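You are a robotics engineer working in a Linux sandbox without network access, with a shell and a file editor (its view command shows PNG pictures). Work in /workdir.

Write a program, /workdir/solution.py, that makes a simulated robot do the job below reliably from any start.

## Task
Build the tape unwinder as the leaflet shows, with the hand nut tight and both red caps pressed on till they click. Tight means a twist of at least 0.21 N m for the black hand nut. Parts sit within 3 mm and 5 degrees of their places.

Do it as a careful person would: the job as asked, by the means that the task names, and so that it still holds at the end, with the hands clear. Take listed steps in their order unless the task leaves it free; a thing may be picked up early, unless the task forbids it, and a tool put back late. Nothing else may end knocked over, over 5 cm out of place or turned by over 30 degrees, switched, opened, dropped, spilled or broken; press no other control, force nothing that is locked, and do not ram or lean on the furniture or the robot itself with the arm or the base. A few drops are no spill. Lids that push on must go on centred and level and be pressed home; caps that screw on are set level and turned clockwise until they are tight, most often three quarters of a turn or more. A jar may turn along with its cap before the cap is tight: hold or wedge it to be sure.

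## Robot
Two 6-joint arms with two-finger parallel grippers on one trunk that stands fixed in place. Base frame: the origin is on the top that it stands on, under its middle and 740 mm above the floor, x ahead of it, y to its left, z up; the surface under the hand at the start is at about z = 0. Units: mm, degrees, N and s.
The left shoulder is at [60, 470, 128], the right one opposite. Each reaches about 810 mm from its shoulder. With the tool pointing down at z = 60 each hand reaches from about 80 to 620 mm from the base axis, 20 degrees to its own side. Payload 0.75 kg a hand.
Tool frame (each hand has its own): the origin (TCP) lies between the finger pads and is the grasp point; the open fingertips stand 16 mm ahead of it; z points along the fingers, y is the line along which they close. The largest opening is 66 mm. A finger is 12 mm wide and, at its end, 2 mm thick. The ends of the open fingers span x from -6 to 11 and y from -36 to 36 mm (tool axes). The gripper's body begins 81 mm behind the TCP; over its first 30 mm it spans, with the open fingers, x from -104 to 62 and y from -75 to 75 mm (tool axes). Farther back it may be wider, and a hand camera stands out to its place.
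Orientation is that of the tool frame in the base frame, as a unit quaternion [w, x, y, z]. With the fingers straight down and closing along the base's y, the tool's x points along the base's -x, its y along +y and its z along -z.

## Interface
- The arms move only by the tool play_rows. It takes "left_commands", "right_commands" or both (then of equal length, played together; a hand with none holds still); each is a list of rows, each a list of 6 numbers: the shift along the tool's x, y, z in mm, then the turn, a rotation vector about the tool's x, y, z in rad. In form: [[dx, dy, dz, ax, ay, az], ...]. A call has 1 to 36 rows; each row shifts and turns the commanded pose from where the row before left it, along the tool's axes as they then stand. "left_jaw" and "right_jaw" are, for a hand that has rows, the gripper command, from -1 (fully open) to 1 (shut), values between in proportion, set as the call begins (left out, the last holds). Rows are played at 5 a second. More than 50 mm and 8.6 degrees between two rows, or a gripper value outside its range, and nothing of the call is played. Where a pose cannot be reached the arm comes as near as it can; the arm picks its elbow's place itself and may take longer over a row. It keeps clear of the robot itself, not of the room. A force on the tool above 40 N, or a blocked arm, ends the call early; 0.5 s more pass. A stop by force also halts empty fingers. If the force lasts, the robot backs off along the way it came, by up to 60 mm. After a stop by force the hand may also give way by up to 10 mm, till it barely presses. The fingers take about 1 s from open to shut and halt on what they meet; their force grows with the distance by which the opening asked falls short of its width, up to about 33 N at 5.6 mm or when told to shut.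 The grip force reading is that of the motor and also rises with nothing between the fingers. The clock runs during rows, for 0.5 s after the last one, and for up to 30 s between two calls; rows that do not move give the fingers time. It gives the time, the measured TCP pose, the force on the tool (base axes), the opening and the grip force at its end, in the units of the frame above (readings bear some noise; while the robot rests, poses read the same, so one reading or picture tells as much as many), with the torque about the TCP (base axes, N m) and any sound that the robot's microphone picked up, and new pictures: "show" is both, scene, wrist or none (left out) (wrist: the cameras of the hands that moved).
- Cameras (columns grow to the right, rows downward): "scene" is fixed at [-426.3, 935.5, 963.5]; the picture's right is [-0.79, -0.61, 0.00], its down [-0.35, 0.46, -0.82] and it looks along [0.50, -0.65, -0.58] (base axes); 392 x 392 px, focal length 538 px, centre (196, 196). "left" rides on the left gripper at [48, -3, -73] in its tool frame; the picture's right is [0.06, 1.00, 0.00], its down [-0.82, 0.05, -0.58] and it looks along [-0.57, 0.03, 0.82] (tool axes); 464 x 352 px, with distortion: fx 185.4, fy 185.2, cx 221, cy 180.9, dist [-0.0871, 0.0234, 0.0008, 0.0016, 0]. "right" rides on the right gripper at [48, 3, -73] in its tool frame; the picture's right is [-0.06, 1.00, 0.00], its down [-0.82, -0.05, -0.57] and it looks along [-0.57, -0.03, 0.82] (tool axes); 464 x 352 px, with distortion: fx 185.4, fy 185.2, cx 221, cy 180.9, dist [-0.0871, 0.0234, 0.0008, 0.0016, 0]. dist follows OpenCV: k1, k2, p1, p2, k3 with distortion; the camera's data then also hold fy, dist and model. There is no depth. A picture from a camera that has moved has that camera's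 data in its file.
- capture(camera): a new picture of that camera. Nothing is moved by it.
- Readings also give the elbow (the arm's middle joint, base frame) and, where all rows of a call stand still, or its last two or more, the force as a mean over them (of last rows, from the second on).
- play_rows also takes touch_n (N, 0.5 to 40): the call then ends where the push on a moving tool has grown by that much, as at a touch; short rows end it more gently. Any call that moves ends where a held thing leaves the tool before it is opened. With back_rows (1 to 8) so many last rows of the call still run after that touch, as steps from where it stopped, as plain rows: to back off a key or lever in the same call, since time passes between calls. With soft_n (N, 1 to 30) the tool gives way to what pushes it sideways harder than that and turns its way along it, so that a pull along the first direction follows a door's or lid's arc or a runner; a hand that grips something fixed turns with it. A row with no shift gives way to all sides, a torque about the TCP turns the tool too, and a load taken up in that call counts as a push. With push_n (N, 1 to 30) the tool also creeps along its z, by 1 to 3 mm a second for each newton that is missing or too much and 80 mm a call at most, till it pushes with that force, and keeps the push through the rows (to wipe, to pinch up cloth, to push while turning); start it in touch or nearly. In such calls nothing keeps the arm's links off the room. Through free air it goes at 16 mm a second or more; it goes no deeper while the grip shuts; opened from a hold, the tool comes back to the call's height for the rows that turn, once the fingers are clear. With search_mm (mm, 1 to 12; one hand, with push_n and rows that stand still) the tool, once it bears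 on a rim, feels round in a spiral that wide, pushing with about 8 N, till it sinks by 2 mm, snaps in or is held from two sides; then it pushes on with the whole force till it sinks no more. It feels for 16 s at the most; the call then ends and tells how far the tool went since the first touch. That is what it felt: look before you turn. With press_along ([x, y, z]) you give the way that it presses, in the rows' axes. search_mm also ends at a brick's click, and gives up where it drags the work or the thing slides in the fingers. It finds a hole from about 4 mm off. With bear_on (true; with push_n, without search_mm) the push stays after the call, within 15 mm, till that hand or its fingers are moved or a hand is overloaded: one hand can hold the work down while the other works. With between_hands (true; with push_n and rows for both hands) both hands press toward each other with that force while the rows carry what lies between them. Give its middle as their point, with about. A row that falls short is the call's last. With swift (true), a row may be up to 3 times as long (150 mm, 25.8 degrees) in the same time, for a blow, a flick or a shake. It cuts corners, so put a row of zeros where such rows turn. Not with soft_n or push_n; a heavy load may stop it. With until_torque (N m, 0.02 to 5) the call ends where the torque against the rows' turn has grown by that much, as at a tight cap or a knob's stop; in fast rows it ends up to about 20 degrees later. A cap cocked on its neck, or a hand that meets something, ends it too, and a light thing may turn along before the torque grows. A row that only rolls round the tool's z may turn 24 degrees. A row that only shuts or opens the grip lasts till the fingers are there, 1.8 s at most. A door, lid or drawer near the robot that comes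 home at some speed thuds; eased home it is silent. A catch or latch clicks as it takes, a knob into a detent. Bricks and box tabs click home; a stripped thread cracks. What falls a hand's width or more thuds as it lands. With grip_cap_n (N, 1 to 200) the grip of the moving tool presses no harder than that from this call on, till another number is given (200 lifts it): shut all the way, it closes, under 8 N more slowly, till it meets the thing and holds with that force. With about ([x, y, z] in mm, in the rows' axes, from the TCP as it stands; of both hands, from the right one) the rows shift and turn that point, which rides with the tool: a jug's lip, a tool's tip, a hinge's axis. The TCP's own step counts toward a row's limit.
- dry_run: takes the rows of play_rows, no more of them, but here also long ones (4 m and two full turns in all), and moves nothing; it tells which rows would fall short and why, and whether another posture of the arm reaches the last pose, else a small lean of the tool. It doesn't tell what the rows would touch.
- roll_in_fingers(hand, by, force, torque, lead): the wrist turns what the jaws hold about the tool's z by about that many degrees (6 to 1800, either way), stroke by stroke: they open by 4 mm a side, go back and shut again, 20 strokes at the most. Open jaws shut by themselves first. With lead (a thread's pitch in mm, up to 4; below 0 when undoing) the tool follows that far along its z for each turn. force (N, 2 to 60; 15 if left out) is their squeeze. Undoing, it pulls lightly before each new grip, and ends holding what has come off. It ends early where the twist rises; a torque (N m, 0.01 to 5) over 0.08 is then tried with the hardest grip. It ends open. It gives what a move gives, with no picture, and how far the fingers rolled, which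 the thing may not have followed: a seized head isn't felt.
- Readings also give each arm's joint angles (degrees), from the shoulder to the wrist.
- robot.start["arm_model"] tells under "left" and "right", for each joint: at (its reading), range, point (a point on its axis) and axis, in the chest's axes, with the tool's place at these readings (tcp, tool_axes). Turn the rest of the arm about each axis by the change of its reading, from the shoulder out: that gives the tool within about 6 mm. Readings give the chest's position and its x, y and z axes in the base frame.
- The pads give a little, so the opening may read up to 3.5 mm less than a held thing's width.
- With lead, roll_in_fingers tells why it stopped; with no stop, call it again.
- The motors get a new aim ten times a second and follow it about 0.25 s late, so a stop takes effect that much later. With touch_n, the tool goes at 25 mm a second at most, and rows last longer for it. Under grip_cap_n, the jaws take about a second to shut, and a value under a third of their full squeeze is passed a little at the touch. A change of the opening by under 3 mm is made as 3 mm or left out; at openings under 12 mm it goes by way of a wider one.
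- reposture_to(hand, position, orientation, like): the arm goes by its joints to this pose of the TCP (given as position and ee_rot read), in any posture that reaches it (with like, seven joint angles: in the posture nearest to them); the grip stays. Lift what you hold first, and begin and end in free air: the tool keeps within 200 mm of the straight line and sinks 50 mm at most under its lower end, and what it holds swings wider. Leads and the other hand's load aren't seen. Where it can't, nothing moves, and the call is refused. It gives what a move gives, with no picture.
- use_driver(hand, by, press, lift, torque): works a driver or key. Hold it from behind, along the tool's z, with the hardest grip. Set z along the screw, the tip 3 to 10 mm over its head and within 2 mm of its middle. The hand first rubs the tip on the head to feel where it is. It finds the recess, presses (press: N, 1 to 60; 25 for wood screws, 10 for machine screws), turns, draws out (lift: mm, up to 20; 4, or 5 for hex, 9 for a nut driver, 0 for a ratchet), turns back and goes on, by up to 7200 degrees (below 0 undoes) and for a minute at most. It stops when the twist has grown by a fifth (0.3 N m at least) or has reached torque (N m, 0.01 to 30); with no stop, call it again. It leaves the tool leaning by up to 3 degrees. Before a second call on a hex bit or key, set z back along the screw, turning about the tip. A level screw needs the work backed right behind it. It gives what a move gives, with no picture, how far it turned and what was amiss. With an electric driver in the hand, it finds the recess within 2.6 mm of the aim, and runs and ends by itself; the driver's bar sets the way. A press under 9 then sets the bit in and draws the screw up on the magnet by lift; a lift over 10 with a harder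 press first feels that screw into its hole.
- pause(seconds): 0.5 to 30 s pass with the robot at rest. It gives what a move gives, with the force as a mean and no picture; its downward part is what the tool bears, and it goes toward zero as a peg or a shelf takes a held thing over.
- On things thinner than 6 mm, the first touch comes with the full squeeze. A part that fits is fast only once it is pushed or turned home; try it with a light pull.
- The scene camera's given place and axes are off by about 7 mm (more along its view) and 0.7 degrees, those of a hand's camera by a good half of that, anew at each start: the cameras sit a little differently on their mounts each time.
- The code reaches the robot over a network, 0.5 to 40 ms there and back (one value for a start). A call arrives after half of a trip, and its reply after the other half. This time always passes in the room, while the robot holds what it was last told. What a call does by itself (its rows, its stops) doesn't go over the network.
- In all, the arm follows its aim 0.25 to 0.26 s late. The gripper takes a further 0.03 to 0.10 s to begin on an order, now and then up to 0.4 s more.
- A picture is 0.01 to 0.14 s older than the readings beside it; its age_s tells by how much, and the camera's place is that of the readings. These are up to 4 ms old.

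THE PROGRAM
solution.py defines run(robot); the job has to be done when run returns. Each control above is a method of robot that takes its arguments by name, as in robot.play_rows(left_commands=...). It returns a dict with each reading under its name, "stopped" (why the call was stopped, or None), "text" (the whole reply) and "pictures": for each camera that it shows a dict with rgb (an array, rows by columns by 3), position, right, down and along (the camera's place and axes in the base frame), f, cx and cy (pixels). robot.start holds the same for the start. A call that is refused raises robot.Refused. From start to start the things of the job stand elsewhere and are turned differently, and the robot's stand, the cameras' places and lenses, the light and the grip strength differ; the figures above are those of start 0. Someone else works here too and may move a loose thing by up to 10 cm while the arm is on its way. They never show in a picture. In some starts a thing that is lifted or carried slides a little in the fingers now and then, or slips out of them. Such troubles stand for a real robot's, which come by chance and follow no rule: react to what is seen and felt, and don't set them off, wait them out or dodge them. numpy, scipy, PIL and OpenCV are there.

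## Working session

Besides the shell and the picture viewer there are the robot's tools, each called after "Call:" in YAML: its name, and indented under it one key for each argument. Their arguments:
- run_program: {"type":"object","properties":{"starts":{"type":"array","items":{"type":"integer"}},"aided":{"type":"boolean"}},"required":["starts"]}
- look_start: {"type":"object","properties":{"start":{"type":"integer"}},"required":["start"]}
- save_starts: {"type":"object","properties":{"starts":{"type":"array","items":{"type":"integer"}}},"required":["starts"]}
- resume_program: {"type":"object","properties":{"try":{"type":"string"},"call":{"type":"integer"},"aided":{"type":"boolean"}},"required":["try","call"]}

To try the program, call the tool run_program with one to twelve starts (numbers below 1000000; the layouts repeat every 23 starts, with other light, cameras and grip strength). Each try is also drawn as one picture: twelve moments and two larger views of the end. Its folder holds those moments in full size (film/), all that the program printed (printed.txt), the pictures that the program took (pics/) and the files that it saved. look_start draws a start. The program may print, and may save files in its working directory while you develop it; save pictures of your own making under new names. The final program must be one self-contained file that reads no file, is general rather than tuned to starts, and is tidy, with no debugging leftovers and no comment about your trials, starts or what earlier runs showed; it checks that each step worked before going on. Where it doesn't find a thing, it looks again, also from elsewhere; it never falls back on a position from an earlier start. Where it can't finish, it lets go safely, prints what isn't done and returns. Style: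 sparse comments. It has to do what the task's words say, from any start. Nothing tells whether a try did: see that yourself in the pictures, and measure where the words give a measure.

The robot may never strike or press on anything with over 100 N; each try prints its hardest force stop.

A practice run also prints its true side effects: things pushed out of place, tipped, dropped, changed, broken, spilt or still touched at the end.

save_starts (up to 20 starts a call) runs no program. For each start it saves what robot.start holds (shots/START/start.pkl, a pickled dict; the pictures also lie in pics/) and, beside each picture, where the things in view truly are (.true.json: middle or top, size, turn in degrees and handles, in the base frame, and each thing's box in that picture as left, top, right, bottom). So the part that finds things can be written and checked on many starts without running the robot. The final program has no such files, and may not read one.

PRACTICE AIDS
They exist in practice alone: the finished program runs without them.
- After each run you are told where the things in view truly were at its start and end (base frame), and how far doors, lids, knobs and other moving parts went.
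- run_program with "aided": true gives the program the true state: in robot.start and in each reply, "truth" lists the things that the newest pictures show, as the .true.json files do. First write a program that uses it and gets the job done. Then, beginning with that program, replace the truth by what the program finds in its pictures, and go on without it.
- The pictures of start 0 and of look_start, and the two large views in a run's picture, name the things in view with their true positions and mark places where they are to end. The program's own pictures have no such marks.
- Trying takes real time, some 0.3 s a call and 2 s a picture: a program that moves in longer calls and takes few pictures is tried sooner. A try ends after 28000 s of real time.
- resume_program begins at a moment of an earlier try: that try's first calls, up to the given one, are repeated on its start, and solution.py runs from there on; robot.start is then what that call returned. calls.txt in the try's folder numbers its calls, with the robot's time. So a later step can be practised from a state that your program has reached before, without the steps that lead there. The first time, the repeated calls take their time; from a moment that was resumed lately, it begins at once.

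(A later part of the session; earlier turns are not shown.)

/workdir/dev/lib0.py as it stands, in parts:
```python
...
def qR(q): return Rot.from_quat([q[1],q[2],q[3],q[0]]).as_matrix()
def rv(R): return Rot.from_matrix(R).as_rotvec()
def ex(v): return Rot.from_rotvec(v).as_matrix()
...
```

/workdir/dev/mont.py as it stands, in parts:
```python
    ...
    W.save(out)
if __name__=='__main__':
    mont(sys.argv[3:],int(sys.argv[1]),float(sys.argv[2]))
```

Call:
run_program:
  starts: [0,2]
  aided: true

```text
start 0: the program ran to its end; ended at 175 s after 120 calls; force stops 0; side effects: none; picture: runs/006_start0/film.png
truly, at the start (base frame, mm): unwinder base middle [303.0, -33.0, 55.0], turned -91.0 degrees; cork brake ring middle [381.0, 412.0, 6.0], turned 128.0 degrees; blue flange middle [236.0, 400.0, 20.0], turned -143.0 degrees; film roll middle [411.0, 318.0, 23.0], turned -89.0 degrees; black flange middle [451.0, -424.0, 21.0], turned -16.0 degrees; spacer collar middle [410.0, -139.0, 6.0], turned 92.0 degrees; guide roller middle [212.0, -189.0, 16.0], turned -40.0 degrees; guide roller middle [284.0, -219.0, 20.0], turned 3.0 degrees; black hand nut middle [272.0, -307.0, 17.0], turned -179.0 degrees; post cap middle [220.0, -464.0, 16.0], turned -3.0 degrees; post cap middle [276.0, -451.0, 16.0], turned -77.0 degrees; roller kit board middle [329.0, -367.0, 4.0], turned -77.0 degrees; flange kit board middle [349.0, 247.0, 4.0], turned -89.0 degrees; anti-static t-shirt middle [602.0, 372.0, 44.0], its own corners (two of the hem, then the upper outer ends) [[508.0, 364.0, 4.0], [613.0, 392.0, 2.0], [521.0, 243.0, 12.0], [532.0, 432.0, 1.0]], the middle of its top edge [712.0, 340.0, 5.0], 12% lying open
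truly, at the end (base frame, mm): unwinder base middle [303.0, -33.0, 55.0], turned -91.0 degrees; cork brake ring middle [381.0, 412.0, 6.0], turned 128.0 degrees; blue flange middle [236.0, 400.0, 20.0], turned -143.0 degrees; film roll middle [411.0, 318.0, 23.0], turned -89.0 degrees; black flange middle [451.0, -424.0, 21.0], turned -16.0 degrees; spacer collar middle [410.0, -139.0, 6.0], turned 92.0 degrees; guide roller middle [212.0, -189.0, 16.0], turned -40.0 degrees; guide roller middle [284.0, -219.0, 20.0], turned 3.0 degrees; black hand nut middle [272.0, -307.0, 17.0], turned -179.0 degrees; post cap middle [220.0, -464.0, 16.0], turned -3.0 degrees; post cap middle [276.0, -451.0, 16.0], turned -77.0 degrees; flange kit board middle [349.0, 247.0, 4.0], turned -89.0 degrees; roller kit board middle [329.0, -367.0, 4.0], turned -77.0 degrees; leaflet middle [605.0, -94.0, 133.0], turned -90.0 degrees; anti-static t-shirt middle [602.0, 372.0, 44.0], its own corners (two of the hem, then the upper outer ends) [[508.0, 364.0, 4.0], [613.0, 392.0, 2.0], [521.0, 243.0, 12.0], [532.0, 432.0, 1.0]], the middle of its top edge [712.0, 340.0, 5.0], 12% lying open
, -1.5] stop None
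left t 144.5 cmd [320. 137. 170.] err [ 2.4 -0.4 -8.3] [0.86 0.21 0.2 ] F [3.8, -4.4, -3.0] stop None
left t 145.2 cmd [280. 137. 170.] err [ 0.6 -1.1 -7.2] [1.23 0.18 0.12] F [5.8, -8.7, 2.0] stop None
left t 146.0 cmd [240. 137. 170.] err [ 0.5  0.  -6.2] [ 1.35 -0.12  0.14] F [3.8, -8.8, 2.3] stop None
left t 146.7 cmd [280. 137. 170.] err [ 0.1  3.3 -4.5] [ 0.9  -0.54  0.5 ] F [-5.3, 6.7, -2.5] stop None
left t 147.4 cmd [280. 177. 170.] err [ 2.7  0.5 -5.8] [1.28 0.05 0.38] F [4.8, -7.6, 1.0] stop None
left t 148.2 cmd [280. 137. 170.] err [ 0.   5.7 -4. ] [ 0.58 -0.17  0.2 ] F [-4.5, 6.5, -3.4] stop None
left t 148.9 cmd [280.  97. 170.] err [-1.2  3.9 -5.1] [ 0.74 -0.11  0.1 ] F [-4.5, 7.8, -3.1] stop None
left t 149.7 cmd [280. 137. 170.] err [ 4.7  0.8 -8.6] [1.38 0.   0.39] F [5.0, -8.8, 1.2] stop None
left t 150.4 cmd [280. 137. 210.] err [  3.    3.  -12.8] [1.72 0.23 0.4 ] F [2.1, -0.8, -4.8] stop None
left t 151.2 cmd [280. 137. 170.] err [2.8 1.5 1.7] [ 0.44 -0.48  0.32] F [1.3, -1.1, 4.0] stop None
left t 151.9 cmd [280. 137. 130.] err [2.2 1.6 2.2] [ 0.24 -0.4   0.2 ] F [0.8, -0.5, 3.7] stop None
left t 152.6 cmd [280. 137. 170.] err [  1.7   3.2 -14.2] [1.71 0.49 0.38] F [0.7, -1.4, -5.4] stop None
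left t 153.6 cmd [280. 137. 170.] err [ 3.6  0.6 -7.5] [ 1.59 -0.38  0.29] F [5.7, -7.8, 0.0] stop None
left t 154.5 cmd [280. 137. 170.] err [ 0.4  2.  -5. ] [0.74 0.27 0.44] F [-3.5, 5.4, -3.8] stop None
left t 155.5 cmd [280. 137. 170.] err [-0.7  2.4 -2.5] [ 0.62 -0.1   0.  ] F [-3.7, 7.3, -3.5] stop None
left t 156.4 cmd [280. 137. 170.] err [ 2.7  0.5 -7.1] [ 1.81 -0.17  0.33] F [5.4, -10.1, 0.9] stop None
left t 157.4 cmd [280. 137. 170.] err [-0.5  2.2 -2.4] [ 0.63 -0.6  -0.04] F [-4.9, 6.8, -3.3] stop None
left t 158.4 cmd [280. 137. 170.] err [ 1.8  0.2 -7. ] [1.49 0.82 0.14] F [6.0, -8.0, 1.6] stop None
left t 159.5 cmd [280. 137. 170.] err [ 2.1 -0.1 -6.5] [1.4  0.3  0.09] F [5.6, -9.2, 1.4] stop None
left t 160.5 cmd [280. 137. 170.] err [ 0.4  2.9 -3. ] [ 0.96 -0.45  0.25] F [-4.4, 6.5, -3.4] stop None
left t 161.4 cmd [280. 137. 170.] err [ 0.1  2.6 -2.7] [ 0.79 -0.22  0.26] F [-0.8, 1.5, 1.4] stop None
left t 162.3 cmd [280. 137. 170.] err [ 0.   2.7 -2.8] [ 0.96 -0.2   0.02] F [-3.6, 6.5, -2.5] stop None
left t 163.3 cmd [280. 137. 170.] err [ 0.   2.  -2.8] [ 0.8  -0.28 -0.24] F [-1.0, 0.7, 0.1] stop None
left t 164.2 cmd [280. 137. 170.] err [ 0.3  2.5 -2.8] [ 0.71 -0.09  0.46] F [-2.6, 3.5, -1.5] stop None

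start 2: the program ran to its end; ended at 181 s after 120 calls; force stops 0; side effects: none; picture: runs/006_start2/film.png
truly, at the start (base frame, mm): unwinder base middle [256.0, 3.0, 55.0], turned -87.0 degrees; cork brake ring middle [228.0, 384.0, 14.0], turned 7.0 degrees; blue flange middle [248.0, 229.0, 22.0], turned -12.0 degrees; film roll middle [360.0, 457.0, 22.0], turned -162.0 degrees; black flange middle [487.0, -394.0, 20.0], turned -40.0 degrees; spacer collar middle [366.0, 100.0, 6.0], turned 81.0 degrees; guide roller middle [375.0, -143.0, 24.0], turned -3.0 degrees; guide roller middle [447.0, -24.0, 16.0], turned -81.0 degrees; black hand nut middle [320.0, -186.0, 17.0], turned -165.0 degrees; post cap middle [270.0, -458.0, 8.0], turned -138.0 degrees; post cap middle [282.0, -345.0, 16.0], turned -89.0 degrees; roller kit board middle [351.0, -275.0, 4.0], turned -89.0 degrees; leaflet middle [604.0, 11.0, 133.0], turned -88.0 degrees; flange kit board middle [323.0, 311.0, 4.0], turned -99.0 degrees
truly, at the end (base frame, mm): unwinder base middle [256.0, 3.0, 55.0], turned -87.0 degrees; blue flange middle [248.0, 229.0, 22.0], turned -12.0 degrees; film roll middle [360.0, 457.0, 22.0], turned -162.0 degrees; black flange middle [487.0, -394.0, 20.0], turned -40.0 degrees; spacer collar middle [366.0, 100.0, 6.0], turned 81.0 degrees; guide roller middle [375.0, -143.0, 24.0], turned -3.0 degrees; guide roller middle [447.0, -24.0, 16.0], turned -81.0 degrees; black hand nut middle [320.0, -186.0, 17.0], turned -165.0 degrees; post cap middle [270.0, -458.0, 8.0], turned -138.0 degrees; post cap middle [282.0, -345.0, 16.0], turned -89.0 degrees; flange kit board middle [323.0, 311.0, 4.0], turned -99.0 degrees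; roller kit board middle [351.0, -275.0, 4.0], turned -89.0 degrees; leaflet middle [604.0, 11.0, 133.0], turned -88.0 degrees
 stop None
left t 150.2 cmd [320. 173. 170.] err [ 1.3 -0.5 -2.6] [-0.27  0.19  0.24] F [5.0, -5.2, -1.3] stop None
left t 151.0 cmd [280. 173. 170.] err [-0.2 -0.2 -2.4] [0.09 0.16 0.15] F [6.3, -8.1, 1.6] stop None
left t 151.7 cmd [240. 173. 170.] err [-1.3 -0.5 -1.9] [0.16 0.01 0.17] F [3.1, -8.3, 1.4] stop None
left t 152.5 cmd [280. 173. 170.] err [-2.9  3.3  0.7] [-0.19 -0.47  0.39] F [-5.3, 6.1, -2.9] stop None
left t 153.2 cmd [280. 213. 170.] err [-1.4  0.1 -0.5] [ 0.21 -0.14  0.29] F [5.6, -6.5, 2.1] stop None
left t 153.9 cmd [280. 173. 170.] err [-3.3  3.1  0.7] [-0.33 -0.28  0.16] F [-4.1, 6.6, -3.0] stop None
left t 154.7 cmd [280. 133. 170.] err [-3.6  2.6  0.1] [-0.33 -0.28  0.16] F [-4.4, 7.5, -4.1] stop None
left t 155.4 cmd [280. 173. 170.] err [ 0.5 -2.  -2.7] [ 0.31 -0.18  0.3 ] F [5.6, -7.4, 2.5] stop None
left t 156.2 cmd [280. 173. 210.] err [-1.4  1.  -7.6] [0.61 0.2  0.23] F [0.5, -0.7, -5.2] stop None
left t 156.9 cmd [280. 173. 170.] err [-0.5  0.   5.7] [-0.62 -0.67  0.12] F [0.7, -0.1, 2.5] stop None
left t 157.7 cmd [280. 173. 130.] err [ 0.6 -0.4  4.9] [-0.61 -0.68  0.01] F [-0.2, -0.6, 3.8] stop None
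left t 158.4 cmd [280. 173. 170.] err [-0.4  1.1 -8.3] [0.6  0.19 0.18] F [1.5, -0.8, -5.9] stop None
left t 159.3 cmd [280. 173. 170.] err [ 2.  -0.5 -2.6] [ 0.08 -0.14  0.08] F [5.9, -7.3, 1.7] stop None
left t 160.5 cmd [280. 173. 170.] err [ 0.5  2.  -4.4] [0.13 0.27 0.3 ] F [1.0, -1.4, -2.3] stop None
left t 161.4 cmd [280. 173. 170.] err [-0.9  1.6  0.8] [-0.56 -0.25 -0.05] F [-3.4, 7.5, -2.2] stop None
left t 162.3 cmd [280. 173. 170.] err [ 0.8 -0.9 -2.1] [ 0.32 -0.19  0.19] F [6.0, -8.1, 1.7] stop None
left t 163.3 cmd [280. 173. 170.] err [-1.5  2.   1.5] [-0.56 -0.48 -0.03] F [-5.6, 6.5, -3.5] stop None
left t 164.2 cmd [280. 173. 170.] err [ 1.   0.5 -1.8] [0.25 0.21 0.05] F [6.4, -8.3, 1.7] stop None
left t 165.6 cmd [280. 173. 170.] err [ 0.7  0.5 -1.9] [0.02 0.14 0.36] F [5.9, -7.4, 1.9] stop None
left t 166.5 cmd [280. 173. 170.] err [-2.2  1.8  0.7] [-0.59 -0.3   0.14] F [-4.3, 5.4, -3.1] stop None
left t 167.5 cmd [280. 173. 170.] err [-1.8  1.7  0.4] [-0.23 -0.2   0.14] F [-5.0, 5.8, -2.8] stop None
left t 168.5 cmd [280. 173. 170.] err [-1.7  1.4  1. ] [-0.23 -0.09 -0.11] F [-2.3, 3.1, -1.5] stop None
left t 169.4 cmd [280. 173. 170.] err [-1.3  1.5  1.1] [-0.27 -0.19 -0.09] F [-0.1, 0.3, 0.7] stop None
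left t 170.4 cmd [280. 173. 170.] err [-1.3  1.5  1.1] [-0.41 -0.13  0.35] F [-3.9, 4.3, -2.5] stop None
```

```bash
ls /workdir/runs/*/ | head -40
```

```text
/workdir/runs/003_start1/:
pics

/workdir/runs/004_start1/:
calls.txt
film
film.png
pics
printed.txt
solution.py

/workdir/runs/005_start4/:
calls.txt
film
film.png
pics
printed.txt
solution.py

/workdir/runs/006_start0/:
calls.txt
film
film.png
log.pkl
pics
printed.txt
solution.py

/workdir/runs/006_start2/:
calls.txt
film
film.png
log.pkl
pics
printed.txt
solution.py
```

```bash
cd /workdir; cat > dev/an.py <<'E'
import sys; sys.path.insert(0,'/workdir/dev')
from lib0 import *
def load(path):
    f=open(path+'/log.pkl','rb'); out=[]
    while True:
        try: out.append(pickle.load(f))
        except EOFError: break
    return out
IDX=[0,1,3,4,5,6]
def poe(m,q):
    R=np.eye(3); t=np.zeros(3)
    for k,i in enumerate(IDX):
        a=np.array(m['axis'][i]); a/=np.linalg.norm(a); p=np.array(m['point'][i])
        Ri=ex(a*np.radians(q[k]-m['at'][i])); t=t+R@(p-Ri@p); R=R@Ri
    return R@np.array(m['tcp'])+t+[0,0,128], R@np.array(m['tool_axes']).T
def camR(c): return np.array([c['right'],c['down'],c['along']]).T
E
cat > /tmp/t.py <<'E'
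import sys; sys.path.insert(0,'/workdir/dev')
from an import *
for run in ['runs/006_start0','runs/006_start2']:
  L=load(run); s=L[0][2]
  for h in ['left','right']:
    m=s['arm_model'][h]
    p0,R0=poe(m,[0]*6); print(h,'zero pose',p0,R0.ravel())
    E=[];C=[]
    for n,k,d in L[1:]:
        if h in d['pictures']:
            q=np.array(d[h+'_joint angles'])[IDX]; p,R=poe(m,q); Rm=qR(d[h+'_ee_rot']); c=d['pictures'][h]
            E.append([*(p-d[h+'_position']),*np.degrees(rv(R@Rm.T))])
            C.append([*(Rm.T@(c['position']-d[h+'_position'])),*np.degrees(rv(Rm.T@camR(c))),*(R.T@(c['position']-p)),*np.degrees(rv(R.T@camR(c)))])
    print(np.mean(E,0),np.std(E,0)); print(np.mean(C,0),'\n',np.std(C,0))
print(L[-1][2]['text'])
for n,k,d in L[-5:]: print(k['left_jaw'],d['left_grip_width'],d['left_grip_force'],d['left_position'],d['left_joint angles'],d['pictures']['left']['position'],d['pictures']['left']['age_s'])
E
python3 /tmp/t.py
```

```text
left zero pose [119.37 470.04 927.8 ] [ 1.  0. -0. -0.  1. -0.  0.  0.  1.]
[ 0.01  0.01  0.02 -0.02 -0.   -0.01] [0.2  0.18 0.24 0.06 0.05 0.07]
[ 47.54  -2.3  -73.11 -28.2  -26.44  83.6   47.53  -2.36 -73.1  -28.2  -26.42  83.6 ] 
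 [0.27 0.2  0.17 0.06 0.06 0.05 0.28 0.22 0.27 0.04 0.06 0.04]
right zero pose [ 119.43 -469.99  927.63] [ 1. -0. -0.  0.  1. -0.  0.  0.  1.]
[ 0.    0.06  0.05  0.    0.   -0.01] [0.21 0.21 0.27 0.06 0.05 0.06]
[ 47.71   2.67 -72.99 -26.9  -28.62  90.14  47.75   2.62 -72.94 -26.91 -28.62  90.13] 
 [0.22 0.2  0.14 0.08 0.05 0.05 0.24 0.19 0.21 0.06 0.04 0.04]
left zero pose [119.56 469.94 927.72] [ 1.  0. -0. -0.  1.  0.  0.  0.  1.]
[-0.13  0.02  0.11 -0.    0.01 -0.01] [0.25 0.2  0.27 0.06 0.05 0.06]
[ 48.24  -2.2  -73.22 -28.06 -26.45  83.62  48.18  -2.16 -73.1  -28.07 -26.45  83.61] 
 [0.32 0.3  0.22 0.04 0.05 0.04 0.35 0.27 0.27 0.04 0.05 0.04]
right zero pose [ 119.56 -469.98  927.81] [ 1. -0. -0.  0.  1. -0.  0.  0.  1.]
[ 0.04  0.01 -0.07 -0.02 -0.    0.  ] [0.25 0.17 0.24 0.06 0.05 0.06]
[ 47.43   2.69 -72.92 -26.85 -28.52  90.2   47.47   2.7  -73.   -26.87 -28.52  90.21] 
 [0.19 0.18 0.17 0.05 0.05 0.04 0.18 0.23 0.2  0.04 0.04 0.05]
time: 181.1
left_position: [279.1, 173.9, 171.4]
left_ee_rot: [0.083, 0.378, 0.921, -0.035]
left_wrist_force: [-3.0, 3.4, -0.9]
left_mean force: [-1.9, 2.7, -0.91]
left_moment: [-0.13, -0.22, -0.01]
left_grip_width: 66.0
left_grip_force: 0.0
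left_joint angles: [54.4, -3.8, 0.0, 106.1, -1.8, 67.6, 10.3]
left_elbow: [82.9, 438.1, 431.1]
right_position: [299.3, -449.8, 259.9]
right_ee_rot: [-0.003, -0.002, 1.0, 0.004]
right_wrist_force: [-0.3, 0.7, 0.4]
right_mean force: [0.19, 0.03, -0.12]
right_moment: [-0.01, -0.02, -0.01]
right_grip_width: 66.0
right_grip_force: 0.0
right_joint angles: [4.4, -22.0, 0.0, 106.1, 0.5, 96.2, 4.2]
right_elbow: [3.0, -473.8, 428.1]
left joints allow a turn about the tool's z of: [180.0, -160.0]
chest position: [-0.1, -0.1, 128.1]
chest axes: [[1.0, 0.0, 0.0], [0.0, 1.0, 0.0], [0.0, 0.0, 1.0]]
-0.5 49.9 0.1 [278.9, 174.7, 171.2] [54.3, -3.9, 0.0, 106.1, -1.6, 67.6, 10.1] [234.5 215.7 234.7] 0.032
0 32.9 0.1 [279.0, 174.6, 171.3] [54.3, -3.9, 0.0, 106.1, -1.6, 67.6, 10.1] [234.6 215.6 234.8] 0.022
0.5 16.1 0.0 [279.1, 174.5, 171.3] [54.3, -3.9, 0.0, 106.1, -1.6, 67.6, 10.1] [234.6 215.6 234.8] 0.045
1 0.0 22.7 [279.4, 174.3, 171.3] [54.4, -3.9, 0.0, 106.1, -2.0, 67.6, 10.3] [234.4 215.8 234.7] 0.025
-1 66.0 0.0 [279.1, 173.9, 171.4] [54.4, -3.8, 0.0, 106.1, -1.8, 67.6, 10.3] [234.2 215.5 234.7] 0.049
```

```bash
cd /workdir; cat > dev/sfm.py <<'E'
import sys; sys.path.insert(0,'/workdir/dev')
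from an import *
import scipy.sparse as sp, scipy.sparse.linalg as spl
K0=np.array([185.4,185.2,221.,180.9,-0.0871,0.0234,0.0008,0.0016])
def proj(X,K=K0):
    x=X[...,0]/X[...,2]; y=X[...,1]/X[...,2]; r=x*x+y*y; g=1+K[4]*r+K[5]*r*r
    return np.stack([K[0]*(x*g+2*K[6]*x*y+K[7]*(r+2*x*x))+K[2],K[1]*(y*g+K[6]*(r+2*y*y)+2*K[7]*x*y)+K[3]],-1)
def unproj(uv,K=K0):
    Km=np.array([[K[0],0,K[2]],[0,K[1],K[3]],[0,0,1]])
    n=cv2.undistortPointsIter(np.asarray(uv,float).reshape(-1,1,2),Km,np.r_[K[4:],0],None,None,(3,50,1e-8)).reshape(-1,2)
    return np.c_[n,np.ones(len(n))]
def views(run,h):
    V=[]
    for n,k,d in load(run)[1:]:
        if h in d['pictures'] and d[h+'_grip_width']>65:
            c=d['pictures'][h]; V.append(dict(rgb=c['rgb'],R=camR(c),p=np.array(c['position']),q=np.array(d[h+'_joint angles'])[IDX],d=d))
    return V
def tracks(V):
    G=np.array([cv2.cvtColor(v['rgb'],cv2.COLOR_RGB2GRAY) for v in V])
    hi=np.percentile(G,85,axis=0); mask=(cv2.dilate((hi<70).astype(np.uint8),np.ones((11,11)))==0).astype(np.uint8)
    mask[:4]=0;mask[-4:]=0;mask[:,:4]=0;mask[:,-4:]=0
    sift=cv2.SIFT_create(contrastThreshold=0.02,enable_precise_upscale=True)
    F=[]
    for g in G:
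        k,de=sift.detectAndCompute(g,mask); de=np.sqrt(de/de.sum(1,keepdims=True))
        uv=np.array([a.pt for a in k]); F.append((uv,de,unproj(uv)))
    par={}
    def find(a):
        while par.setdefault(a,a)!=a: a=par[a]
        return a
    for i in range(len(V)):
        for j in range(i):
            S=F[i][1]@F[j][1].T; b=S.argmax(1); s=np.sort(S,1)[:,-2:]; d=np.sqrt(np.maximum(2-2*s,0))
            ok=(d[:,1]<0.75*d[:,0])&(S.argmax(0)[b]==np.arange(len(b))); a=np.where(ok)[0]; b=b[ok]
            if len(a)<15: continue
            E,m=cv2.findEssentialMat(F[i][2][a,:2],F[j][2][b,:2],np.eye(3),cv2.RANSAC,0.999,0.8/185)
            if m is None or m.sum()<15: continue
            for x,y in zip(a[m.ravel()>0],b[m.ravel()>0]): par[find((i,x))]=find((j,y))
    T={}
    for a in list(par): T.setdefault(find(a),[]).append(a)
    out=[]
    for t in T.values():
        vs=[a for a,_ in t]
        if len(set(vs))>=3 and len(set(vs))==len(vs): out.append([(a,*F[a][0][b]) for a,b in t])
    return out
def ba(V,T,freeK=False):
    R=np.array([v['R'] for v in V]); R=Rot.from_matrix(R).as_matrix(); P=np.array([v['p'] for v in V]); R0=R.copy(); P0=P.copy(); K=K0.copy()
    vi=np.array([o[0] for t in T for o in t]); ti=np.array([i for i,t in enumerate(T) for o in t]); uv=np.array([o[1:] for t in T for o in t])
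    c0=P.mean(0); rays=np.einsum('nij,nj->ni',R[vi],unproj(uv)); rays/=np.linalg.norm(rays,axis=1)[:,None]
    X=np.zeros((len(T),3))
    for i in range(len(T)):
        m=ti==i; best=None
        for dist in [120,160,220,300,400,550,800,1500,3000,8000]:
            x=(P[vi[m]]+rays[m]*dist).mean(0); e=x-P[vi[m]]; e/=np.linalg.norm(e,axis=1)[:,None]; c=np.linalg.norm(e-rays[m],axis=1).mean()
            if best is None or c<best[0]: best=(c,x)
        X[i]=best[1]
    nv=len(V); n=len(vi)
    def res(R,P,X,K): return proj(np.einsum('nji,nj->ni',R[vi],X[ti]-P[vi]),K)-uv
    for it in range(60):
        r=res(R,P,X,K); e=np.linalg.norm(r,axis=1); s=max(0.4,8*0.8**it); w=1/np.sqrt(1+(e/s)**2)/0.3
        cols=[];J=[]
        for k in range(3):
            d=np.zeros(3); d[k]=1e-5; J.append((res(ex(d)@R,P,X,K)-r)/1e-5); cols.append(vi*6+k)
            d[k]=1e-3; j=(res(R,P+d,X,K)-r)/1e-3; J.append(j); cols.append(vi*6+3+k); J.append(-j); cols.append(nv*6+8+ti*3+k)
        for k in range(8):
            d=np.zeros(8); d[k]=1e-5; J.append((res(R,P,X,K+d)-r)/1e-5); cols.append(np.full(n,nv*6+k))
        N=nv*6+8+len(T)*3
        A=sp.csr_matrix((np.concatenate([(j*w[:,None]).ravel() for j in J]),(np.tile(np.arange(2*n),len(J)),np.concatenate([np.repeat(c,2) for c in cols]))),shape=(2*n,N))
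        H=(A.T@A); g=A.T@(r*w[:,None]).ravel()
        pw=np.r_[np.tile([1/0.1**2]*3+[1/10.**2]*3,nv),np.full(8,1e-3 if freeK and it>25 else 1e14),np.zeros(len(T)*3)]
        dv=np.r_[np.c_[Rot.from_matrix(R@R0.transpose(0,2,1)).as_rotvec(),P-P0].ravel(),K-K0,np.zeros(len(T)*3)]
        damp=np.r_[np.zeros(nv*6+8),np.repeat(1/(0.1*np.linalg.norm(X-c0,axis=1))**2,3)*30]
        dx=-spl.spsolve((H+sp.diags(pw+damp)).tocsc(),g+pw*dv)
        c=dx[:nv*6].reshape(-1,6); R=Rot.from_rotvec(c[:,:3]).as_matrix()@R; P=P+c[:,3:]; K=K+dx[nv*6:nv*6+8]; X=X+dx[nv*6+8:].reshape(-1,3)
    print('obs',n,'tracks',len(T),'median',np.median(e),'inl',(e<1).mean(),'K',np.round(K,4).tolist())
    return R,P,X,K,vi,ti,uv,e
if __name__=='__main__':
    for run in sys.argv[1:]:
        for h in ['left','right']:
            V=views(run,h); T=tracks(V); out=ba(V,T,True); pickle.dump(out,open(f'{run}/sfm_{h}.pkl','wb'))
            R,P,X,K,vi,ti,uv,e=out
            if h=='left' and run==sys.argv[1]:
              for i,v in enumerate(V): print(i,((vi==i)&(e<1)).sum(),v['q'],P[i]-v['p'],np.degrees(rv(R[i]@v['R'].T)))
E
time python3 dev/sfm.py runs/006_start0 runs/006_start2
```

```text
obs 8354 tracks 1016 median 0.20586496709376675 inl 0.8856835049078285 K [185.288, 185.0482, 220.82, 181.0491, -0.0889, 0.0237, 0.0011, 0.0019]
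0 138 [49.7 24.6 56.6  2.9 81.6 -1.7] [1.92 0.16 4.71] [-0.   -0.32 -0.3 ]
1 107 [ 54.8  -7.2 113.7  -1.   72.5   1.4] [-4.18  1.5  -1.55] [-0.05  0.14 -0.34]
2 192 [ 80.1   9.   85.4 -13.9  75.   58.9] [ 3.27 -2.84  2.08] [ 0.33 -0.28 -0.33]
3 108 [ 36.6  -2.5  98.3   8.1  68.7 -49.3] [-4.82  3.36  0.45] [-0.08 -0.3  -0.34]
4 133 [ 61.5 -32.4 124.8  -2.3  79.7  32.2] [-4.44  0.8  -3.2 ] [-0.04 -0.11 -0.34]
5 135 [73.5 12.7 77.5  8.8 83.2 66.6] [ 1.12 -2.16  1.88] [-0.3  -0.2  -0.51]
6 125 [71.2  7.6 94.6 -3.9 86.9 54.6] [0.02 0.71 0.12] [-0.09  0.37 -0.27]
7 161 [77.2 11.9 87.7 -1.  70.  68.1] [ 2.49 -3.24  0.78] [ 0.1  -0.28 -0.46]
8 158 [ 39.5  -5.3 103.1  -8.3  59.   -7.4] [-0.71  3.56  0.93] [ 0.35  0.   -0.04]
9 123 [73.4 13.7 85.9 -2.1 87.3 56.8] [ 1.17 -0.1   0.6 ] [-0.05  0.23 -0.37]
10 102 [60.1  6.  97.2 -9.9 89.5  3.2] [-3.01  3.74 -0.13] [ 0.06  0.55 -0.16]
11 141 [70.4 14.  79.6 -4.6 97.7 68.3] [1.77 2.12 1.18] [-0.06  0.37 -0.34]
12 146 [74.6 14.1 82.4 -5.9 93.7 75.8] [2.33 1.44 1.21] [-0.03  0.36 -0.34]
13 49 [ 43.4   8.9  92.7  -2.3  68.3 -53.1] [-3.02  4.36  0.9 ] [ 0.1   0.   -0.35]
14 161 [ 47.5  -3.2 111.5   5.8  54.    9.9] [-0.59 -0.4   0.41] [ 0.01 -0.16 -0.39]
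15 21 [ 46.1  14.   85.2   0.7  95.9 -45.2] [-5.41  6.18 -0.01] [-0.58  0.25 -0.56]
16 63 [ 42.9  -1.  101.4  -8.9  89.2  -4.9] [-4.43  6.05 -0.93] [-0.3   0.69 -0.19]
17 185 [63.7 -2.3 98.3 -0.8 81.5 25.6] [-2.31  0.68 -0.24] [-0.01  0.04 -0.38]
18 119 [ 63.8  20.6  70.9 -10.3  82.3  66.2] [5.74 1.74 2.49] [ 0.03  0.02 -0.49]
19 130 [ 88.2  26.5  68.8 -27.1  84.5  64.1] [ 6.04 -4.42  1.96] [ 0.62 -0.2  -0.04]
20 124 [59.3  0.3 90.6  6.7 90.7  4.6] [-4.73  1.09  0.77] [-0.26 -0.04 -0.41]
21 188 [73.9 14.3 77.5 -4.8 85.2 57.9] [ 2.56 -1.17  2.18] [ 0.03  0.01 -0.44]
22 130 [ 65.7 -12.6 114.2  -9.   78.5  50.9] [-1.26  1.14 -0.84] [ 0.16  0.22 -0.18]
23 173 [ 75.    4.9  93.4 -12.3  87.3  53.6] [0.85 1.73 0.13] [ 0.19  0.27 -0.25]
24 178 [69.5  2.7 94.7  0.2 79.6 49.5] [-0.17 -0.9   0.54] [ 0.   -0.01 -0.39]
25 118 [63.6  9.7 83.7 12.3 87.1 34.2] [-2.28 -1.18  1.14] [-0.31 -0.14 -0.36]
26 154 [ 35.1 -12.  114.1  11.7  61.2  -4.4] [-3.28  0.56  0.15] [-0.11 -0.19 -0.27]
27 147 [70.8  8.8 87.5 -5.1 93.  46.7] [0.1  1.17 0.49] [-0.01  0.33 -0.29]
28 166 [57.7  2.4 96.1 -6.1 84.1 43.8] [0.04 2.43 0.62] [-0.    0.34 -0.27]
29 115 [ 40.9   9.6  91.5  22.   66.8 -39.7] [-2.5  -0.07  2.44] [-0.34 -0.45 -0.5 ]
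30 255 [57.9  3.4 98.9 -3.  69.2 13.8] [-0.82 -0.02  0.13] [ 0.08 -0.09 -0.31]
31 275 [ 57.9   2.2 100.   -3.4  68.6  14.2] [-1.26  0.62  0.19] [ 0.15 -0.09 -0.26]
32 255 [ 57.4   1.7 100.4  -2.7  68.6  13.3] [-1.42  0.33  0.05] [ 0.08 -0.09 -0.32]
33 255 [57.4  3.6 98.9 -3.2 69.  13.6] [-0.17 -0.1   0.33] [ 0.05 -0.08 -0.3 ]
34 260 [57.5  2.3 98.6 -3.  69.5 13.5] [-0.78 -0.01  1.3 ] [ 0.12 -0.12 -0.31]
35 227 [ 57.5   3.5 100.1  -3.   68.4  13.7] [-1.03  0.07 -0.58] [ 0.11 -0.08 -0.27]
36 260 [57.6  2.6 99.5 -2.6 68.9 13.6] [-1.03  0.18 -0.19] [ 0.01 -0.01 -0.33]
37 245 [57.9  3.5 98.8 -3.6 69.4 14.1] [-0.31  0.81  0.03] [ 0.18 -0.14 -0.31]
38 239 [57.5  3.6 98.5 -2.5 69.8 13.3] [-1.05  0.19  0.26] [ 0.09 -0.03 -0.28]
39 287 [57.9  2.2 99.6 -3.4 69.  13.9] [-0.89  0.23  0.1 ] [ 0.06 -0.13 -0.3 ]
40 281 [57.8  2.2 99.5 -3.  69.2 13.6] [-1.18  0.13 -0.47] [ 0.09 -0.13 -0.34]
41 289 [57.7  2.3 99.5 -2.9 69.1 13.8] [-1.16  0.17 -0.22] [ 0.08 -0.1  -0.33]
42 281 [57.7  2.3 99.4 -3.  69.1 13.8] [-1.19  0.25 -0.12] [ 0.08 -0.13 -0.31]
obs 8622 tracks 1153 median 0.21889030015744831 inl 0.8812340524240315 K [184.0593, 183.8658, 219.6884, 181.3736, -0.0897, 0.0239, 0.0017, 0.0009]
obs 6734 tracks 897 median 0.23888457386481754 inl 0.8471933471933472 K [185.1282, 184.89, 220.6028, 180.1345, -0.0872, 0.0227, 0.0, 0.0018]
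obs 6643 tracks 887 median 0.2054444177571435 inl 0.8983892819509258 K [184.5786, 184.298, 221.7129, 180.5087, -0.0881, 0.0228, 0.001, 0.0025]
real	2m40.731s
user	2m52.322s
sys	0m5.897s
```

```bash
cd /workdir; cat > /tmp/t.py <<'E'
import sys; sys.path.insert(0,'/workdir/dev')
from sfm import *
img=np.full((1000,1400,3),255,np.uint8)
for a,run in enumerate(['runs/006_start0','runs/006_start2']):
  for b,h in enumerate(['left','right']):
    R,P,X,K,vi,ti,uv,e=pickle.load(open(f'{run}/sfm_{h}.pkl','rb')); V=views(run,h)
    n=np.bincount(ti,e<0.7); ok=(n>=4)&(X[:,0]<750)&(X[:,0]>0)&(abs(X[:,1])<600)&(abs(X[:,2])<300)
    col=np.zeros((len(X),3)); 
    for v,t,u in zip(vi,ti,uv): col[t]=V[v]['rgb'][int(u[1]),int(u[0])]
    green=(col[:,1]>col[:,0]*1.15)&(col[:,1]>col[:,2]*1.1)
    Y=X[ok&green&(abs(X[:,2])<70)]
    w=np.ones(len(Y)); A=np.c_[Y[:,:2]-[300,0],np.ones(len(Y))]
    for it in range(30):
        c=np.linalg.lstsq(A*w[:,None],Y[:,2]*w,rcond=None)[0]; r=A@c-Y[:,2]; w=1/np.sqrt(1+(r/2)**2)
    print(run,h,len(Y),np.degrees(c[:2]),c[2],np.median(abs(r)))
    for x,g in zip(X[ok],green[ok]):
        cv2.circle(img,(int(b*700+x[0]*0.9),int(a*500+420-x[2]*1.3)),2,(0,160,0) if g else (0,0,0),-1)
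    cv2.line(img,(0,a*500+420),(1400,a*500+420),(0,0,255))
cv2.imwrite('/tmp/m.png',cv2.resize(img,None,fx=.6,fy=.6,interpolation=cv2.INTER_AREA))
E
python3 /tmp/t.py
```

```text
runs/006_start0 left 52 [ 0.2  -0.55] 8.87843587595613 4.404475295808303
runs/006_start0 right 64 [-0.35  0.84] 0.8452323316789513 6.007044393228002
runs/006_start2 left 37 [ 3.04 -0.7 ] -3.5828748238902697 4.499650838857585
runs/006_start2 right 60 [-3.75 -0.25] 9.816003480932405 3.778260885201822
```

View /tmp/m.png

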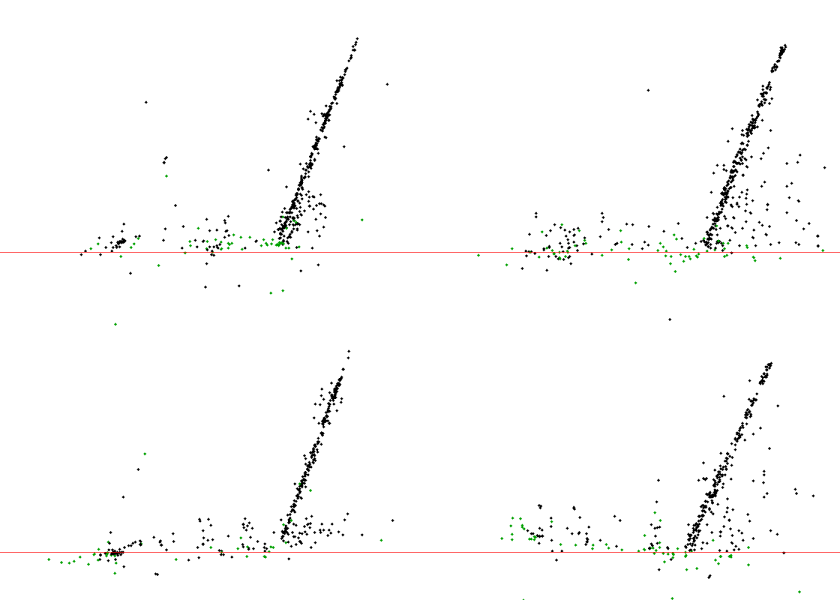

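```bash
cd /workdir; cat > dev/kin.py <<'E'
import numpy as np
from scipy.spatial.transform import Rotation as Rot
def rx(a): c,s=np.cos(a),np.sin(a); return np.array([[1,0,0],[0,c,-s],[0,s,c]])
def ry(a): c,s=np.cos(a),np.sin(a); return np.array([[c,0,s],[0,1,0],[-s,0,c]])
def rz(a): c,s=np.cos(a),np.sin(a); return np.array([[c,-s,0],[s,c,0],[0,0,1]])
def chain(q,sg):
    # q in rad, sg=+1 left, -1 right
    o=np.array([60.,470*sg,128]); R=rz(-sg*q[0]); P=[o,o]; A=[np.array([0,0,-sg*1.]),R[:,1]]
    R=R@ry(q[1]); e=o+R@[59.5,0,300]; P.append(e); A.append(R[:,1])
    R=R@ry(q[2]); w=e+R[:,2]*300; P+= [w,w]; A.append(-sg*R[:,2])
    R=R@rz(-sg*q[3]); A.append(R[:,1]); R=R@ry(q[4]); P.append(w); A.append(-sg*R[:,2]); R=R@rz(-sg*q[5])
    return w+R[:,2]*199.7,R,np.array(P),np.array(A)
def grav(q,sg):
    p,R,P,A=chain(q,sg); g=np.array([0,0,-9.81e-3])
    com=[(1,0.8,P[1]+(P[2]-P[1])*0.7),(2,0.32,P[2]+(P[3]-P[2])*0.35),(3,0.41,P[2]+(P[3]-P[2])*0.85),(4,0.12,P[3]+R[:,2]*45),(5,0.55,P[3]+R[:,2]*105+R[:,0]*3)]
    return np.array([sum(np.dot(np.cross(c-P[j],m*g),A[j]) for k,m,c in com if k>=j) for j in range(6)])
E
cat > /tmp/t.py <<'E'
import sys; sys.path.insert(0,'/workdir/dev')
from sfm import *
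from kin import *
from scipy.optimize import least_squares
for run in ['runs/006_start0','runs/006_start2']:
  for h,sg in [('left',1),('right',-1)]:
    R,P,X,K,vi,ti,uv,e=pickle.load(open(f'{run}/sfm_{h}.pkl','rb')); V=views(run,h)
    Q=np.radians([v['q'] for v in V]); F=[chain(q,sg) for q in Q]
    print(run,h,'fk err',np.mean([f[0]-v['d'][h+'_position'] for f,v in zip(F,V)],0),np.std([f[0]-v['d'][h+'_position'] for f,v in zip(F,V)],0),np.abs([np.degrees(rv(f[1]@qR(v['d'][h+'_ee_rot']).T)) for f,v in zip(F,V)]).max())
    mp=np.mean([f[1].T@(v['p']-f[0]) for f,v in zip(F,V)],0); mR=Rot.from_matrix([f[1].T@v['R'] for f,v in zip(F,V)]).mean().as_matrix()
    G=np.array([grav(q,sg) for q in Q]); good=np.bincount(vi,e<1)>60
    def f(x,mode,full=False):
        out=[]
        for i in np.where(good)[0]:
            dq=np.radians(x[:6]+(x[19:25]*G[i] if mode else 0))
            p,Rt,_,_=chain(Q[i]+dq,sg); pc=p+Rt@(mp+x[6:9]); Rc=Rt@ex(np.radians(x[9:12]))@mR
            Rg=ex(np.radians(x[12:15])); c=P.mean(0); p2=Rg@(P[i]-c)*(1+x[18]/100)+c+x[15:18]
            out.append([*(p2-pc)/0.4,*np.degrees(rv(Rg@R[i]@Rc.T))/0.07])
        if full: return np.array(out)*[.4,.4,.4,.07,.07,.07]
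        return np.r_[np.ravel(out),x[:6]/3,x[6:9]/4,x[9:12]/0.5,x[12:15]/10,x[15:18]/30,x[18]/5,x[19:25]/2]
    for mode in (0,1):
        s=least_squares(f,np.zeros(25),args=(mode,),loss='soft_l1'); x=s.x; r=f(x,mode,True); sd=np.sqrt(np.diag(np.linalg.inv(s.jac.T@s.jac)))
        print(' off',x[:6],'mount',x[6:12],'gauge',x[12:19],'sag',x[19:],'\n   rms',r.std(0))
    print('  sd',sd,'G',G.mean(0),G.std(0))
E
python3 /tmp/t.py
```

```text
runs/006_start0 left fk err [-0.12  0.08  0.05] [0.21 0.18 0.26] 0.19381595547701397
 off [-0.08 -0.27  0.59  0.09  0.36 -1.56] mount [-2.78 -3.62  8.28  0.02  0.24  0.08] gauge [ 0.77  0.52 -1.18  0.58 -1.49 -9.36 -1.53] sag [0. 0. 0. 0. 0. 0.] 
   rms [0.29 0.38 0.38 0.06 0.07 0.08]
 off [-0.02 -0.2  -0.07  0.08  0.35 -1.56] mount [-2.92 -3.72  8.18  0.04  0.25  0.08] gauge [ 0.77  0.53 -1.25  0.39 -1.94 -9.36 -1.56] sag [-0.   -0.01  0.2  -0.09 -0.36  0.01] 
   rms [0.3  0.37 0.37 0.06 0.07 0.08]
  sd [ 2.32  0.16  0.63  0.06  0.1   0.51  0.33  0.48  0.48  0.04  0.06  0.5   0.12  0.08  2.32 12.35  6.36  1.05  0.12  2.    0.01  0.19  0.19  0.23  1.97] G [0.   4.88 3.31 0.02 0.03 0.  ] [0.   0.97 0.09 0.08 0.09 0.  ]
runs/006_start0 right fk err [-0.05 -0.07 -0.01] [0.21 0.21 0.25] 0.16310225449568078
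 off [-0.78 -0.5  -0.07 -0.72  0.8  -1.22] mount [-1.75  4.33  3.61 -0.26  0.11 -0.07] gauge [-0.35 -0.16  0.53  1.81 -1.69 -0.11 -2.7 ] sag [0. 0. 0. 0. 0. 0.] 
   rms [0.49 0.6  0.73 0.08 0.14 0.13]
 off [-0.38 -0.49  1.4  -0.71  0.86 -1.24] mount [-1.55  4.42  3.68 -0.24  0.06 -0.07] gauge [-0.27 -0.24  0.93  0.02 -0.44  0.59 -2.68] sag [ 0.   -0.01 -0.48 -0.11  0.72 -0.1 ] 
   rms [0.49 0.61 0.73 0.07 0.13 0.14]
  sd [2.21 0.12 0.73 0.05 0.13 0.5  0.35 0.51 0.62 0.04 0.05 0.5  0.09 0.08 2.22 9.12 7.02 1.18 0.13 2.   0.01 0.22 0.25 0.27 1.99] G [0.   4.13 3.32 0.03 0.03 0.  ] [0.   1.37 0.08 0.07 0.08 0.  ]
runs/006_start2 left fk err [-0.12  0.08  0.08] [0.26 0.19 0.28] 0.20918130955850733
 off [-0.52  0.18 -0.65  2.9   1.65  0.31] mount [ 1.23 -1.86 -0.35 -0.2   0.42  0.01] gauge [ 0.02  2.47  1.2  -6.27 -1.83  3.67 -1.98] sag [0. 0. 0. 0. 0. 0.] 
   rms [0.49 0.72 1.02 0.07 0.13 0.11]
 off [-0.69  0.19 -0.97  2.84  1.63  0.35] mount [ 1.22 -2.   -0.37 -0.18  0.47  0.01] gauge [ 0.12  2.51  1.4  -5.44 -1.44  3.07 -1.95] sag [-0.    0.01  0.12  0.5  -0.5   0.15] 
   rms [0.53 0.72 1.03 0.07 0.11 0.1 ]
  sd [ 2.4   0.18  0.71  0.06  0.15  0.5   0.46  0.56  0.58  0.05  0.06  0.49  0.14  0.1   2.41 11.05  6.38  1.27  0.2   2.    0.02  0.21  0.24  0.27  1.98] G [0.   4.25 3.31 0.01 0.04 0.  ] [0.   0.95 0.09 0.08 0.09 0.  ]
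runs/006_start2 right fk err [-0.01 -0.08 -0.05] [0.25 0.17 0.24] 0.19698327046658395
 off [ 0.43  0.01  0.32 -2.53 -1.99  0.88] mount [ 4.51  0.44  3.8  -0.05  0.22  0.02] gauge [ 0.17 -2.56 -0.21  2.57 -1.23 -6.58  2.14] sag [0. 0. 0. 0. 0. 0.] 
   rms [0.34 0.51 0.4  0.06 0.07 0.11]
 off [ 0.5  -0.08 -0.44 -2.53 -1.97  0.89] mount [ 4.45  0.46  3.58 -0.06  0.26  0.02] gauge [ 0.15 -2.54 -0.14  2.15 -1.11 -6.3   2.11] sag [-0.    0.01  0.24 -0.2  -0.25  0.17] 
   rms [0.34 0.51 0.37 0.06 0.07 0.11]
  sd [ 2.35  0.13  0.77  0.05  0.12  0.49  0.35  0.53  0.66  0.04  0.05  0.49  0.12  0.08  2.36 10.99  7.71  1.22  0.12  2.    0.01  0.23  0.23  0.28  1.99] G [0.   4.62 3.33 0.03 0.04 0.  ] [0.   1.32 0.08 0.07 0.08 0.  ]
```

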